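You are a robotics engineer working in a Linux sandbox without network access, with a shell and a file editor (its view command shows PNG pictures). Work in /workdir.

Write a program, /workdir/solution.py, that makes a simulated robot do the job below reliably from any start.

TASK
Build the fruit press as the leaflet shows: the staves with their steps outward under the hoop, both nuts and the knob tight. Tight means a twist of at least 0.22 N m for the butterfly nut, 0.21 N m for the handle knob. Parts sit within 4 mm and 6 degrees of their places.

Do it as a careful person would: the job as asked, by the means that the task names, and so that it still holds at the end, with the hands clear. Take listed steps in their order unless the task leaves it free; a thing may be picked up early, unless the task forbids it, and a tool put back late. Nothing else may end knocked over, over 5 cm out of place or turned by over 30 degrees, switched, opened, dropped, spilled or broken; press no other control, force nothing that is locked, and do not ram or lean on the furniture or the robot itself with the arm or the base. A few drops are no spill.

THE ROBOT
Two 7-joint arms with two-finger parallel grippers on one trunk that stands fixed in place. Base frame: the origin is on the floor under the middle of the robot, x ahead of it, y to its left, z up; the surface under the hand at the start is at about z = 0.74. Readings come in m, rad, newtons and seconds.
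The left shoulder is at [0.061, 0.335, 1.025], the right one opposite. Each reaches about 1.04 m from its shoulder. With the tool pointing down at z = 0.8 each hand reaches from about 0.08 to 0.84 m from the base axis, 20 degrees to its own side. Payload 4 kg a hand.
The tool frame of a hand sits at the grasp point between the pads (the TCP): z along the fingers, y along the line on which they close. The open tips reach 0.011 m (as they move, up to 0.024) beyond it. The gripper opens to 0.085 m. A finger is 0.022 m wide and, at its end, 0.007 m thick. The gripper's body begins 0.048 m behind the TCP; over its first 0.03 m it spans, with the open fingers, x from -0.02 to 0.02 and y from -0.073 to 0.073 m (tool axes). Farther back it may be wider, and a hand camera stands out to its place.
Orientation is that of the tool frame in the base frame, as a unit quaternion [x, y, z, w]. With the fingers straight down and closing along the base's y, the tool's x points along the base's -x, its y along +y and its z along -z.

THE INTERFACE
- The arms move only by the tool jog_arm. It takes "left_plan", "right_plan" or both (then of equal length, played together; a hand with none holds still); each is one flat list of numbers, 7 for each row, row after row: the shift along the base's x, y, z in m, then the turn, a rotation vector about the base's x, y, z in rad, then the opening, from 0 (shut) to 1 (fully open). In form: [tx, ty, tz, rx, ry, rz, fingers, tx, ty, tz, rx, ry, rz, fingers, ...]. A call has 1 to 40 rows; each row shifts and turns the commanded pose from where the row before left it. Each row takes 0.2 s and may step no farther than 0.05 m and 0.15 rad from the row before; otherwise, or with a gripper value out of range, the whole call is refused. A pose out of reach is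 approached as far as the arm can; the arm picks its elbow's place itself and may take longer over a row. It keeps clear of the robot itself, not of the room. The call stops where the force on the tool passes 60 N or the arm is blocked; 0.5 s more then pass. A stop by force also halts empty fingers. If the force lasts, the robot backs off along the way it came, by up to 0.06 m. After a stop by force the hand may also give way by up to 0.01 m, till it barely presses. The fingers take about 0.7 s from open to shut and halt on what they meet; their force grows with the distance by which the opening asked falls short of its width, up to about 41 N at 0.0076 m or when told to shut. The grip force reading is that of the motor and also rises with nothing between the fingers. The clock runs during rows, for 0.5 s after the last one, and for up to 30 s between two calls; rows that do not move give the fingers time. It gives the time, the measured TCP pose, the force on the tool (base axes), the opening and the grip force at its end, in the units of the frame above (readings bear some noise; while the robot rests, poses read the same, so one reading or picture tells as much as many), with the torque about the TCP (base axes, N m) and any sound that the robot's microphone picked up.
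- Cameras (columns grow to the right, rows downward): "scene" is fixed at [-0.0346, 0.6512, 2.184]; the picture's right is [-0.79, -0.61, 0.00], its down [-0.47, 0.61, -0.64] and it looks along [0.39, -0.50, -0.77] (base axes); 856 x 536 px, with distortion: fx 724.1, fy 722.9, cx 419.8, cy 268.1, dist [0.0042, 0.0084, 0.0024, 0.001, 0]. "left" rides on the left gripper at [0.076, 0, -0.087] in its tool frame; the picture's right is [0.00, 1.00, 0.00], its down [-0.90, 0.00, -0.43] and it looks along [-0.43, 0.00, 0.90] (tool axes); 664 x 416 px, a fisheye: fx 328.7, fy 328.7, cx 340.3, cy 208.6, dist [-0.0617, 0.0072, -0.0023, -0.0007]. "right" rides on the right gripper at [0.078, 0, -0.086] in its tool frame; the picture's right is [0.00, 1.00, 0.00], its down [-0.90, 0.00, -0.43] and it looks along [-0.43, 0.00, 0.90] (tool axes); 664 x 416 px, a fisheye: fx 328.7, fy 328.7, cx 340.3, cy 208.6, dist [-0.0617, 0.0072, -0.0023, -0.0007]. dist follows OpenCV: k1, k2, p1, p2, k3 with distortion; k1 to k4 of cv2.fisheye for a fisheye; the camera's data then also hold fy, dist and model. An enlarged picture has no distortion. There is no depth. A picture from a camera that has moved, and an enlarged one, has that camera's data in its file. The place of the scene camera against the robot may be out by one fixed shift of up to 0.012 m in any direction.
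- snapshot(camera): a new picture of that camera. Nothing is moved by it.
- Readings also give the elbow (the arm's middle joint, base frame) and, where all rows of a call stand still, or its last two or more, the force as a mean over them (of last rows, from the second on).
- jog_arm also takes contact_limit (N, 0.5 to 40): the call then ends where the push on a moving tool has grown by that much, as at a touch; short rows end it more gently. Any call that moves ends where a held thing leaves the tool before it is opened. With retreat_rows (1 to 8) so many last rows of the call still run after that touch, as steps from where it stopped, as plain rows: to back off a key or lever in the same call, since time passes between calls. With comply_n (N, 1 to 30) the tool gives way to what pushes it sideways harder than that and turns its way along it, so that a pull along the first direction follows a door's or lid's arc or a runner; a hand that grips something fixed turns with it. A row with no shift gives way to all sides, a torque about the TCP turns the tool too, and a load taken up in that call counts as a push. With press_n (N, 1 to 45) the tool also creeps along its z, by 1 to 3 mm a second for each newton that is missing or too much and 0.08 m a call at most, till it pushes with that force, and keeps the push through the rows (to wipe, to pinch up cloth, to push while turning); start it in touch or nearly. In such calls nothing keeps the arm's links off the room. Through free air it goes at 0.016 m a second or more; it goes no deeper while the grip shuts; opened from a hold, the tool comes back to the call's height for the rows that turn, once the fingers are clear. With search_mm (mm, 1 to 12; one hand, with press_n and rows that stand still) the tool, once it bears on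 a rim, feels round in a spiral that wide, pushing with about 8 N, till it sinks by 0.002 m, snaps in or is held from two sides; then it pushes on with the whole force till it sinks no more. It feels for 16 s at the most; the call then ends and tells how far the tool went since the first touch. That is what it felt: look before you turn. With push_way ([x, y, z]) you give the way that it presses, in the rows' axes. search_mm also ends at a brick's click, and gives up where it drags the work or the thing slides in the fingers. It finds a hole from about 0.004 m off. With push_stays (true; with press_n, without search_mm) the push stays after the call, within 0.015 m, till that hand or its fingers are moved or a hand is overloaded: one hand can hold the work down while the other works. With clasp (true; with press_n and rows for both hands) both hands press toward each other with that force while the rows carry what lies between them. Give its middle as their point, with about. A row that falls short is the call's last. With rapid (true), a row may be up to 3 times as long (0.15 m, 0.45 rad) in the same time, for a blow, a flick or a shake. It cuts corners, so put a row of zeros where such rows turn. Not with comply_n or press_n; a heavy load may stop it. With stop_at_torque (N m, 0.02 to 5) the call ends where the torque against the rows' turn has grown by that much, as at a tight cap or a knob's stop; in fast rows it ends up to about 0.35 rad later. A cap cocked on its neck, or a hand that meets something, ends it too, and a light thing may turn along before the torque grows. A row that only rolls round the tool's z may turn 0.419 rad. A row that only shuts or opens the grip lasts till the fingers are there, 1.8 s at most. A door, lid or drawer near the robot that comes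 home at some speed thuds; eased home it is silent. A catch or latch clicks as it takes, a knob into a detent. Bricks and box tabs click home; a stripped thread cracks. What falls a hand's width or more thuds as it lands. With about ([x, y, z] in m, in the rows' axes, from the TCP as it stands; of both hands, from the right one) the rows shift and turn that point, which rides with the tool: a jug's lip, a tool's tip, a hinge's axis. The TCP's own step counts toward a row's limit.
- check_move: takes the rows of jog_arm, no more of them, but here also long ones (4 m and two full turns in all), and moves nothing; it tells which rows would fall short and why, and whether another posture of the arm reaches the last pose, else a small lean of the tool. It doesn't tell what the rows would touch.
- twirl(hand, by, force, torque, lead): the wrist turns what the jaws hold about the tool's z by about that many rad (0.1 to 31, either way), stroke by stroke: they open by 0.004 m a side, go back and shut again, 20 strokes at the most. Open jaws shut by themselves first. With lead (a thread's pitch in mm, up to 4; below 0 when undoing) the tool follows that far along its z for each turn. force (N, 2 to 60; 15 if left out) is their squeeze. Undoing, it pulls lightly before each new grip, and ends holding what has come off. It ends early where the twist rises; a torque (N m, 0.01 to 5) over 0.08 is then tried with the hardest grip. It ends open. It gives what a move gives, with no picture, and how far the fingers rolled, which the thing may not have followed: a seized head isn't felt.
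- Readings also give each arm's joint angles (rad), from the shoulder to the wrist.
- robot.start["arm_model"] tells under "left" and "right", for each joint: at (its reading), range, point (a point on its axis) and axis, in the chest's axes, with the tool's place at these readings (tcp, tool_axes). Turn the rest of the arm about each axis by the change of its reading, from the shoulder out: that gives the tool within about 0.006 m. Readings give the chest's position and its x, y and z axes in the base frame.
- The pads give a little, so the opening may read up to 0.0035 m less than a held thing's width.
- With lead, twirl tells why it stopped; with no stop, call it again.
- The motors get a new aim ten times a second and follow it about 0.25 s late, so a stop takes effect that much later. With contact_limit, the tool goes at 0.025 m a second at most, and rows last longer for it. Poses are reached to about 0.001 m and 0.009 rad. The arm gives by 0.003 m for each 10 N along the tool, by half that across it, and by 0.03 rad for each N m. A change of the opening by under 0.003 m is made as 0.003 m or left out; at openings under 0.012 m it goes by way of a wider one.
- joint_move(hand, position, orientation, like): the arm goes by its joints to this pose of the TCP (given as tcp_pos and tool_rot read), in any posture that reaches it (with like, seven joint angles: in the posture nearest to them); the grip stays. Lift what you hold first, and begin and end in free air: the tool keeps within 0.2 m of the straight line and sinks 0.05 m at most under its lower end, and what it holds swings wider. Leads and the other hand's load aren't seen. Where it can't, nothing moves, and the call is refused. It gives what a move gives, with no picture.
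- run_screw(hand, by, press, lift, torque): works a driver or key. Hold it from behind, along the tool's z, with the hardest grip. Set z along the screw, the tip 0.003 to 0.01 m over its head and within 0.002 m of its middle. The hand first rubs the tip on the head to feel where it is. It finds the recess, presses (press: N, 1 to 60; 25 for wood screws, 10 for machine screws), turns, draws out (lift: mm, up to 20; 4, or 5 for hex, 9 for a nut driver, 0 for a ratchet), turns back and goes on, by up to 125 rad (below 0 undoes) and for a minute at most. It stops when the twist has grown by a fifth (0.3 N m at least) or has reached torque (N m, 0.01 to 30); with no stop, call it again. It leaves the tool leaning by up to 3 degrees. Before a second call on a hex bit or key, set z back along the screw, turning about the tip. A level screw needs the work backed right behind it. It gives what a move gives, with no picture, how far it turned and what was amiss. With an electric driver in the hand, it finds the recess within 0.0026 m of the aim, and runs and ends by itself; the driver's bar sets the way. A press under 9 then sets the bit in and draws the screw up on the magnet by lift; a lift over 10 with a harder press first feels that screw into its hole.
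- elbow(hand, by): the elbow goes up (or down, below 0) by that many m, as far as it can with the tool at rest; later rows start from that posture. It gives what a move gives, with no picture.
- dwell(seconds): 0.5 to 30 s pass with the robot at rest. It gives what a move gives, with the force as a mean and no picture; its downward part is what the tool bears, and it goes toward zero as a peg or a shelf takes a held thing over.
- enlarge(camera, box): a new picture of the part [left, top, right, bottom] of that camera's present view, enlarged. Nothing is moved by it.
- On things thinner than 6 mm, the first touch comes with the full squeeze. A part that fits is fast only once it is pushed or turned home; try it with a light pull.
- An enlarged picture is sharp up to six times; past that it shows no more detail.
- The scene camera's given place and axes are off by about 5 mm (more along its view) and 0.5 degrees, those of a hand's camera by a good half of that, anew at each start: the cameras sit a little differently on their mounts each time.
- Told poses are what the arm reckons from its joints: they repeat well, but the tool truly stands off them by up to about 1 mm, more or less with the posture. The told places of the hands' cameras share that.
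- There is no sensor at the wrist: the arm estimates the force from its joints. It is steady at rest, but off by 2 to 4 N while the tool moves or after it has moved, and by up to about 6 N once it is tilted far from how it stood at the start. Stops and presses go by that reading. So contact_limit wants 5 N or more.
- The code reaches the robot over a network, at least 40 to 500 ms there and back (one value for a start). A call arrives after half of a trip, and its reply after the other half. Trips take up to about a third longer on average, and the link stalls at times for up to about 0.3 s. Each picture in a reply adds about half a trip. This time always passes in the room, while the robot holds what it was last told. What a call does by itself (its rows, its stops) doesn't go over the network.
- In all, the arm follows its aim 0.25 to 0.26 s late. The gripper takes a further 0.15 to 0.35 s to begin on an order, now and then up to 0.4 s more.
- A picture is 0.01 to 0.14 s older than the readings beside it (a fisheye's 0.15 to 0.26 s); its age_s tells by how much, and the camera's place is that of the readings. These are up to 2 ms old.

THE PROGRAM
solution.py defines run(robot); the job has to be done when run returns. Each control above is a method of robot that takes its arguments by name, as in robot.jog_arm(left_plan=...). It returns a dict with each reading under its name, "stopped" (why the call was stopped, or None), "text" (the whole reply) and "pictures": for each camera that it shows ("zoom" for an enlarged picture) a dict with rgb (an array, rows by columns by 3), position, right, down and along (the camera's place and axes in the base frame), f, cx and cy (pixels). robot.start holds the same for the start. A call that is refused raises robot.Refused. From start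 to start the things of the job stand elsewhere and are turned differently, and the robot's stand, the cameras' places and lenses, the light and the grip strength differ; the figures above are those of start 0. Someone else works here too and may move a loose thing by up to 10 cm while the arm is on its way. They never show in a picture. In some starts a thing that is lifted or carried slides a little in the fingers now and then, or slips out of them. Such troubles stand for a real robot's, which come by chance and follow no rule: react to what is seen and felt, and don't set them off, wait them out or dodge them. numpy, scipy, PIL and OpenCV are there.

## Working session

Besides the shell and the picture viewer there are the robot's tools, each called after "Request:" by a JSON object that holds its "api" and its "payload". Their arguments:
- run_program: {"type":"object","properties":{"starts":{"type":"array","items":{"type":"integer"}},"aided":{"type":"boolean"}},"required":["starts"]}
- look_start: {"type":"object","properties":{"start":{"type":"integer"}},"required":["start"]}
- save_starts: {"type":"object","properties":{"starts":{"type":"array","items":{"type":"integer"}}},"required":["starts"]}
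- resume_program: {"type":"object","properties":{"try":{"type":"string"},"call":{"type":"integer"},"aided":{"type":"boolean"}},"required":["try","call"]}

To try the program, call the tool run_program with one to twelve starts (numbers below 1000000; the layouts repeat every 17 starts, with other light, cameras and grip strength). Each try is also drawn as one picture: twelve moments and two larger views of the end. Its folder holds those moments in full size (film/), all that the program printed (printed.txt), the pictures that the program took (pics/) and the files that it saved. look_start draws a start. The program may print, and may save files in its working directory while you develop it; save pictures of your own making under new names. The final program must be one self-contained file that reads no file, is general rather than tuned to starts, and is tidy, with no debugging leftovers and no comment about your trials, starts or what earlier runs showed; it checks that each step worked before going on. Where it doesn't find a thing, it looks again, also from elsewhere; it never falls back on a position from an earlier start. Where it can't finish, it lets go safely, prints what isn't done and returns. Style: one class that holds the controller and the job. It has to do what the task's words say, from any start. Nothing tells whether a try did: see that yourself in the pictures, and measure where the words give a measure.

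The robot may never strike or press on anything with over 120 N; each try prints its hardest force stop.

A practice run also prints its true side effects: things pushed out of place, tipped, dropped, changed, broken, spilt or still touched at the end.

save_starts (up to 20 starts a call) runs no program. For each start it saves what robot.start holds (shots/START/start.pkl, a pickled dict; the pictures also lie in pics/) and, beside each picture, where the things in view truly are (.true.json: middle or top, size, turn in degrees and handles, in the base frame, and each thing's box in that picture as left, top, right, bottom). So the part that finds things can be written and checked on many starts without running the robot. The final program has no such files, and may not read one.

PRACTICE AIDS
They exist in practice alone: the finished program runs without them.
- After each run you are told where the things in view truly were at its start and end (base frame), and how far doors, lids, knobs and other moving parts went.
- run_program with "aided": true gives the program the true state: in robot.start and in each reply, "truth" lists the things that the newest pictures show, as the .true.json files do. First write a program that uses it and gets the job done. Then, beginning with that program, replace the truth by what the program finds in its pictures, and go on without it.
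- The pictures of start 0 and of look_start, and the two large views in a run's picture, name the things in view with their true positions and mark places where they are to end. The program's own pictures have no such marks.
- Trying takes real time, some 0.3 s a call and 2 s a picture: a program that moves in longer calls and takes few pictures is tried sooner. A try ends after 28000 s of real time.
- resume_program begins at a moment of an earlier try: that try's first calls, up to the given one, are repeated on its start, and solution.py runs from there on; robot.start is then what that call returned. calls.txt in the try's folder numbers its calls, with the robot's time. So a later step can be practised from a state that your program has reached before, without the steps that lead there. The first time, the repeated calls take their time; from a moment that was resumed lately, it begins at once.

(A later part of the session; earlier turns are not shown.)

View /tmp/a.png

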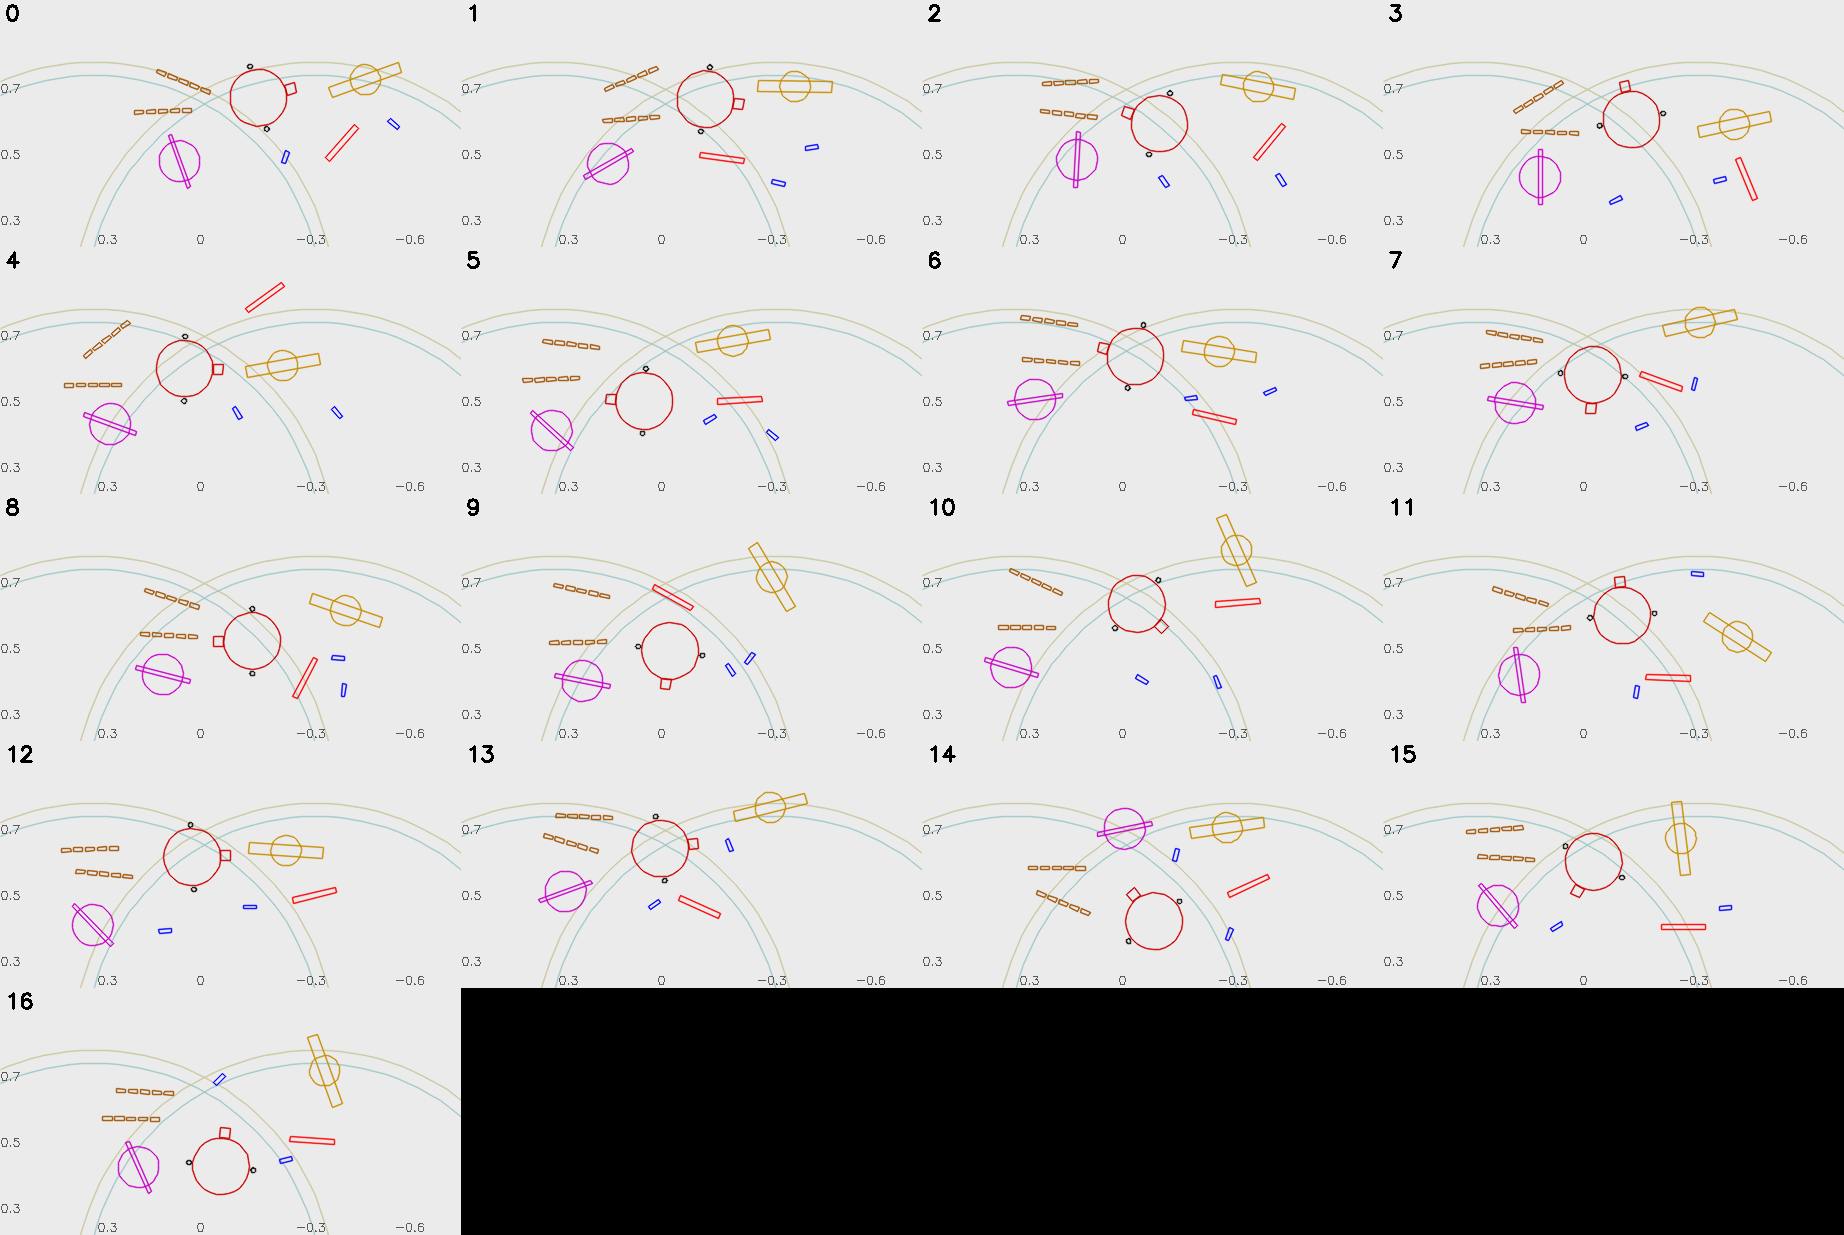

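```bash
cd /workdir && grep -v "^    v" runs/019_start16/log.txt | cut -c1-420 | grep -A3 -E "twirl" | head -70; tail -1 runs/014_start16/log.txt; tail -1 runs/019_start16/log.txt; ls runs/019_start16 | grep -v -E "^[vo][0-9]"
```

```text
#1 t601 twirl r n0 {'by': 12.566370614359172, 'force': 15, 'torque': 0.33, 'lead': 1.25} [0.4277, -0.1479, 0.9384] F [0.0, -2.3, -0.7] w 0.0568 q7 -2.698 el 1.39 
      TEXT fingers rolled: 12.566 | strokes: 5
    gap 0.007185612895399318 None [0.39, -0.04, 0.06]
#3 t608 jog_a r n27  [0.4277, -0.1485, 0.9387] F [0.4, 1.5, -1.5] w 0.0568 q7 0.07 el 1.42 
--
#5 t662 twirl r n0 {'by': 12.566370614359172, 'force': 15, 'torque': 0.33, 'lead': 1.25} [0.4274, -0.1477, 0.9371] F [0.7, -0.6, 0.6] w 0.0568 q7 -2.702 el 1.39 
      TEXT fingers rolled: 12.566 | strokes: 5
    gap 0.005102088289508089 None [0.11, -0.13, 0.16]
#7 t669 jog_a r n27  [0.4272, -0.1479, 0.9368] F [1.6, 0.6, 0.9] w 0.0572 q7 0.037 el 1.42 
--
#9 t724 twirl r n0 {'by': 12.566370614359172, 'force': 15, 'torque': 0.33, 'lead': 1.25} [0.4279, -0.1476, 0.9349] F [-2.0, -0.1, 0.7] w 0.0572 q7 -2.683 el 1.39 
      TEXT fingers rolled: 12.566 | strokes: 5
    gap 0.002920224145498085 None [0.12, -0.49, -0.02]
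#11 t732 jog_a r n27  [0.4285, -0.1474, 0.9337] F [-1.2, 0.1, -0.5] w 0.0572 q7 0.073 el 1.42 
--
#13 t764 twirl r n0 {'by': 12.566370614359172, 'force': 15, 'torque': 0.33, 'lead': 1.25} [0.4278, -0.1477, 0.9348] F [1.1, 1.1, 1.0] w 0.0152 q7 -0.822 el 1.42 STOP  shut on nothing
      TEXT fingers rolled: 1.99 | strokes: 3 | stopped: the grip shut on nothing
    gap 0.002473332531644168 the grip shut on nothing [0.09, -0.02, 0.08]
#15 t767 jog_a r n5  [0.4278, -0.1481, 0.9755] F [2.2, -0.5, -1.7] w 0.0152 q7 -0.848 el 1.42 
--
#51 t894 twirl r n0 {'by': 12.566370614359172, 'force': 15, 'torque': 0.33, 'lead': 1.25} [0.4395, -0.0513, 0.9732] F [-1.3, -0.7, -2.2] w 0.0444 q7 -2.765 el 1.39 
      TEXT fingers rolled: 12.566 | strokes: 5
    gap 0.008817679802638034 None [0.25, -0.32, 0.05]
#53 t902 jog_a r n34  [0.4398, -0.0511, 0.9731] F [0.8, -0.1, -2.6] w 0.0444 q7 0.908 el 1.4 
--
#55 t957 twirl r n0 {'by': 12.566370614359172, 'force': 15, 'torque': 0.33, 'lead': 1.25} [0.4394, -0.0506, 0.9711] F [-0.1, -1.4, -0.9] w 0.0448 q7 -1.852 el 1.39 
      TEXT fingers rolled: 12.566 | strokes: 5
    gap 0.0061049076263292035 None [0.42, -0.23, 0.09]
#57 t964 jog_a r n27  [0.4394, -0.0508, 0.9713] F [-0.5, 0.3, -1.8] w 0.0452 q7 0.998 el 1.4 
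--
#59 t1019 twirl r n0 {'by': 12.566370614359172, 'force': 15, 'torque': 0.33, 'lead': 1.25} [0.4393, -0.0496, 0.9695] F [-0.1, 0.7, 0.3] w 0.0452 q7 -1.833 el 1.39 
      TEXT fingers rolled: 12.566 | strokes: 5
    gap 0.0033099620117570394 None [0.09, -0.16, -0.06]
#61 t1026 jog_a r n27  [0.4398, -0.0517, 0.9662] F [-2.9, -1.1, -1.3] w 0.0452 q7 1.037 el 1.4 
--
#63 t1042 twirl r n0 {'by': 12.566370614359172, 'force': 15, 'torque': 0.33, 'lead': 1.25} [0.4399, -0.0515, 0.9666] F [-1.6, -1.3, -1.0] w 0.0448 q7 0.668 el 1.4 STOP t at the wrist rose to the torque asked for
      TEXT fingers rolled: 0.297 | strokes: 2 | stopped: the twist at the wrist rose to the torque asked for
    gap 0.0027226290971513745 the twist at the wrist rose to the torque asked for [0.2, -0.39, 0.0]
#65 t1044 jog_a r n5  [0.4396, -0.052, 1.0066] F [-0.8, -0.5, -1.0] w 0.0452 q7 0.67 el 1.41 
real 1107 {'twirl': 900.4, 'enlarge': 29.3, 'jog_arm': 173.6}
real 684 {'jog_arm': 559.6, 'enlarge': 99.0, 'snapshot': 8.4}
real 1107 {'twirl': 900.4, 'enlarge': 29.3, 'jog_arm': 173.6}
calls.txt
film
film.png
log.txt
pics
printed.txt
solution.py
states.pkl
```

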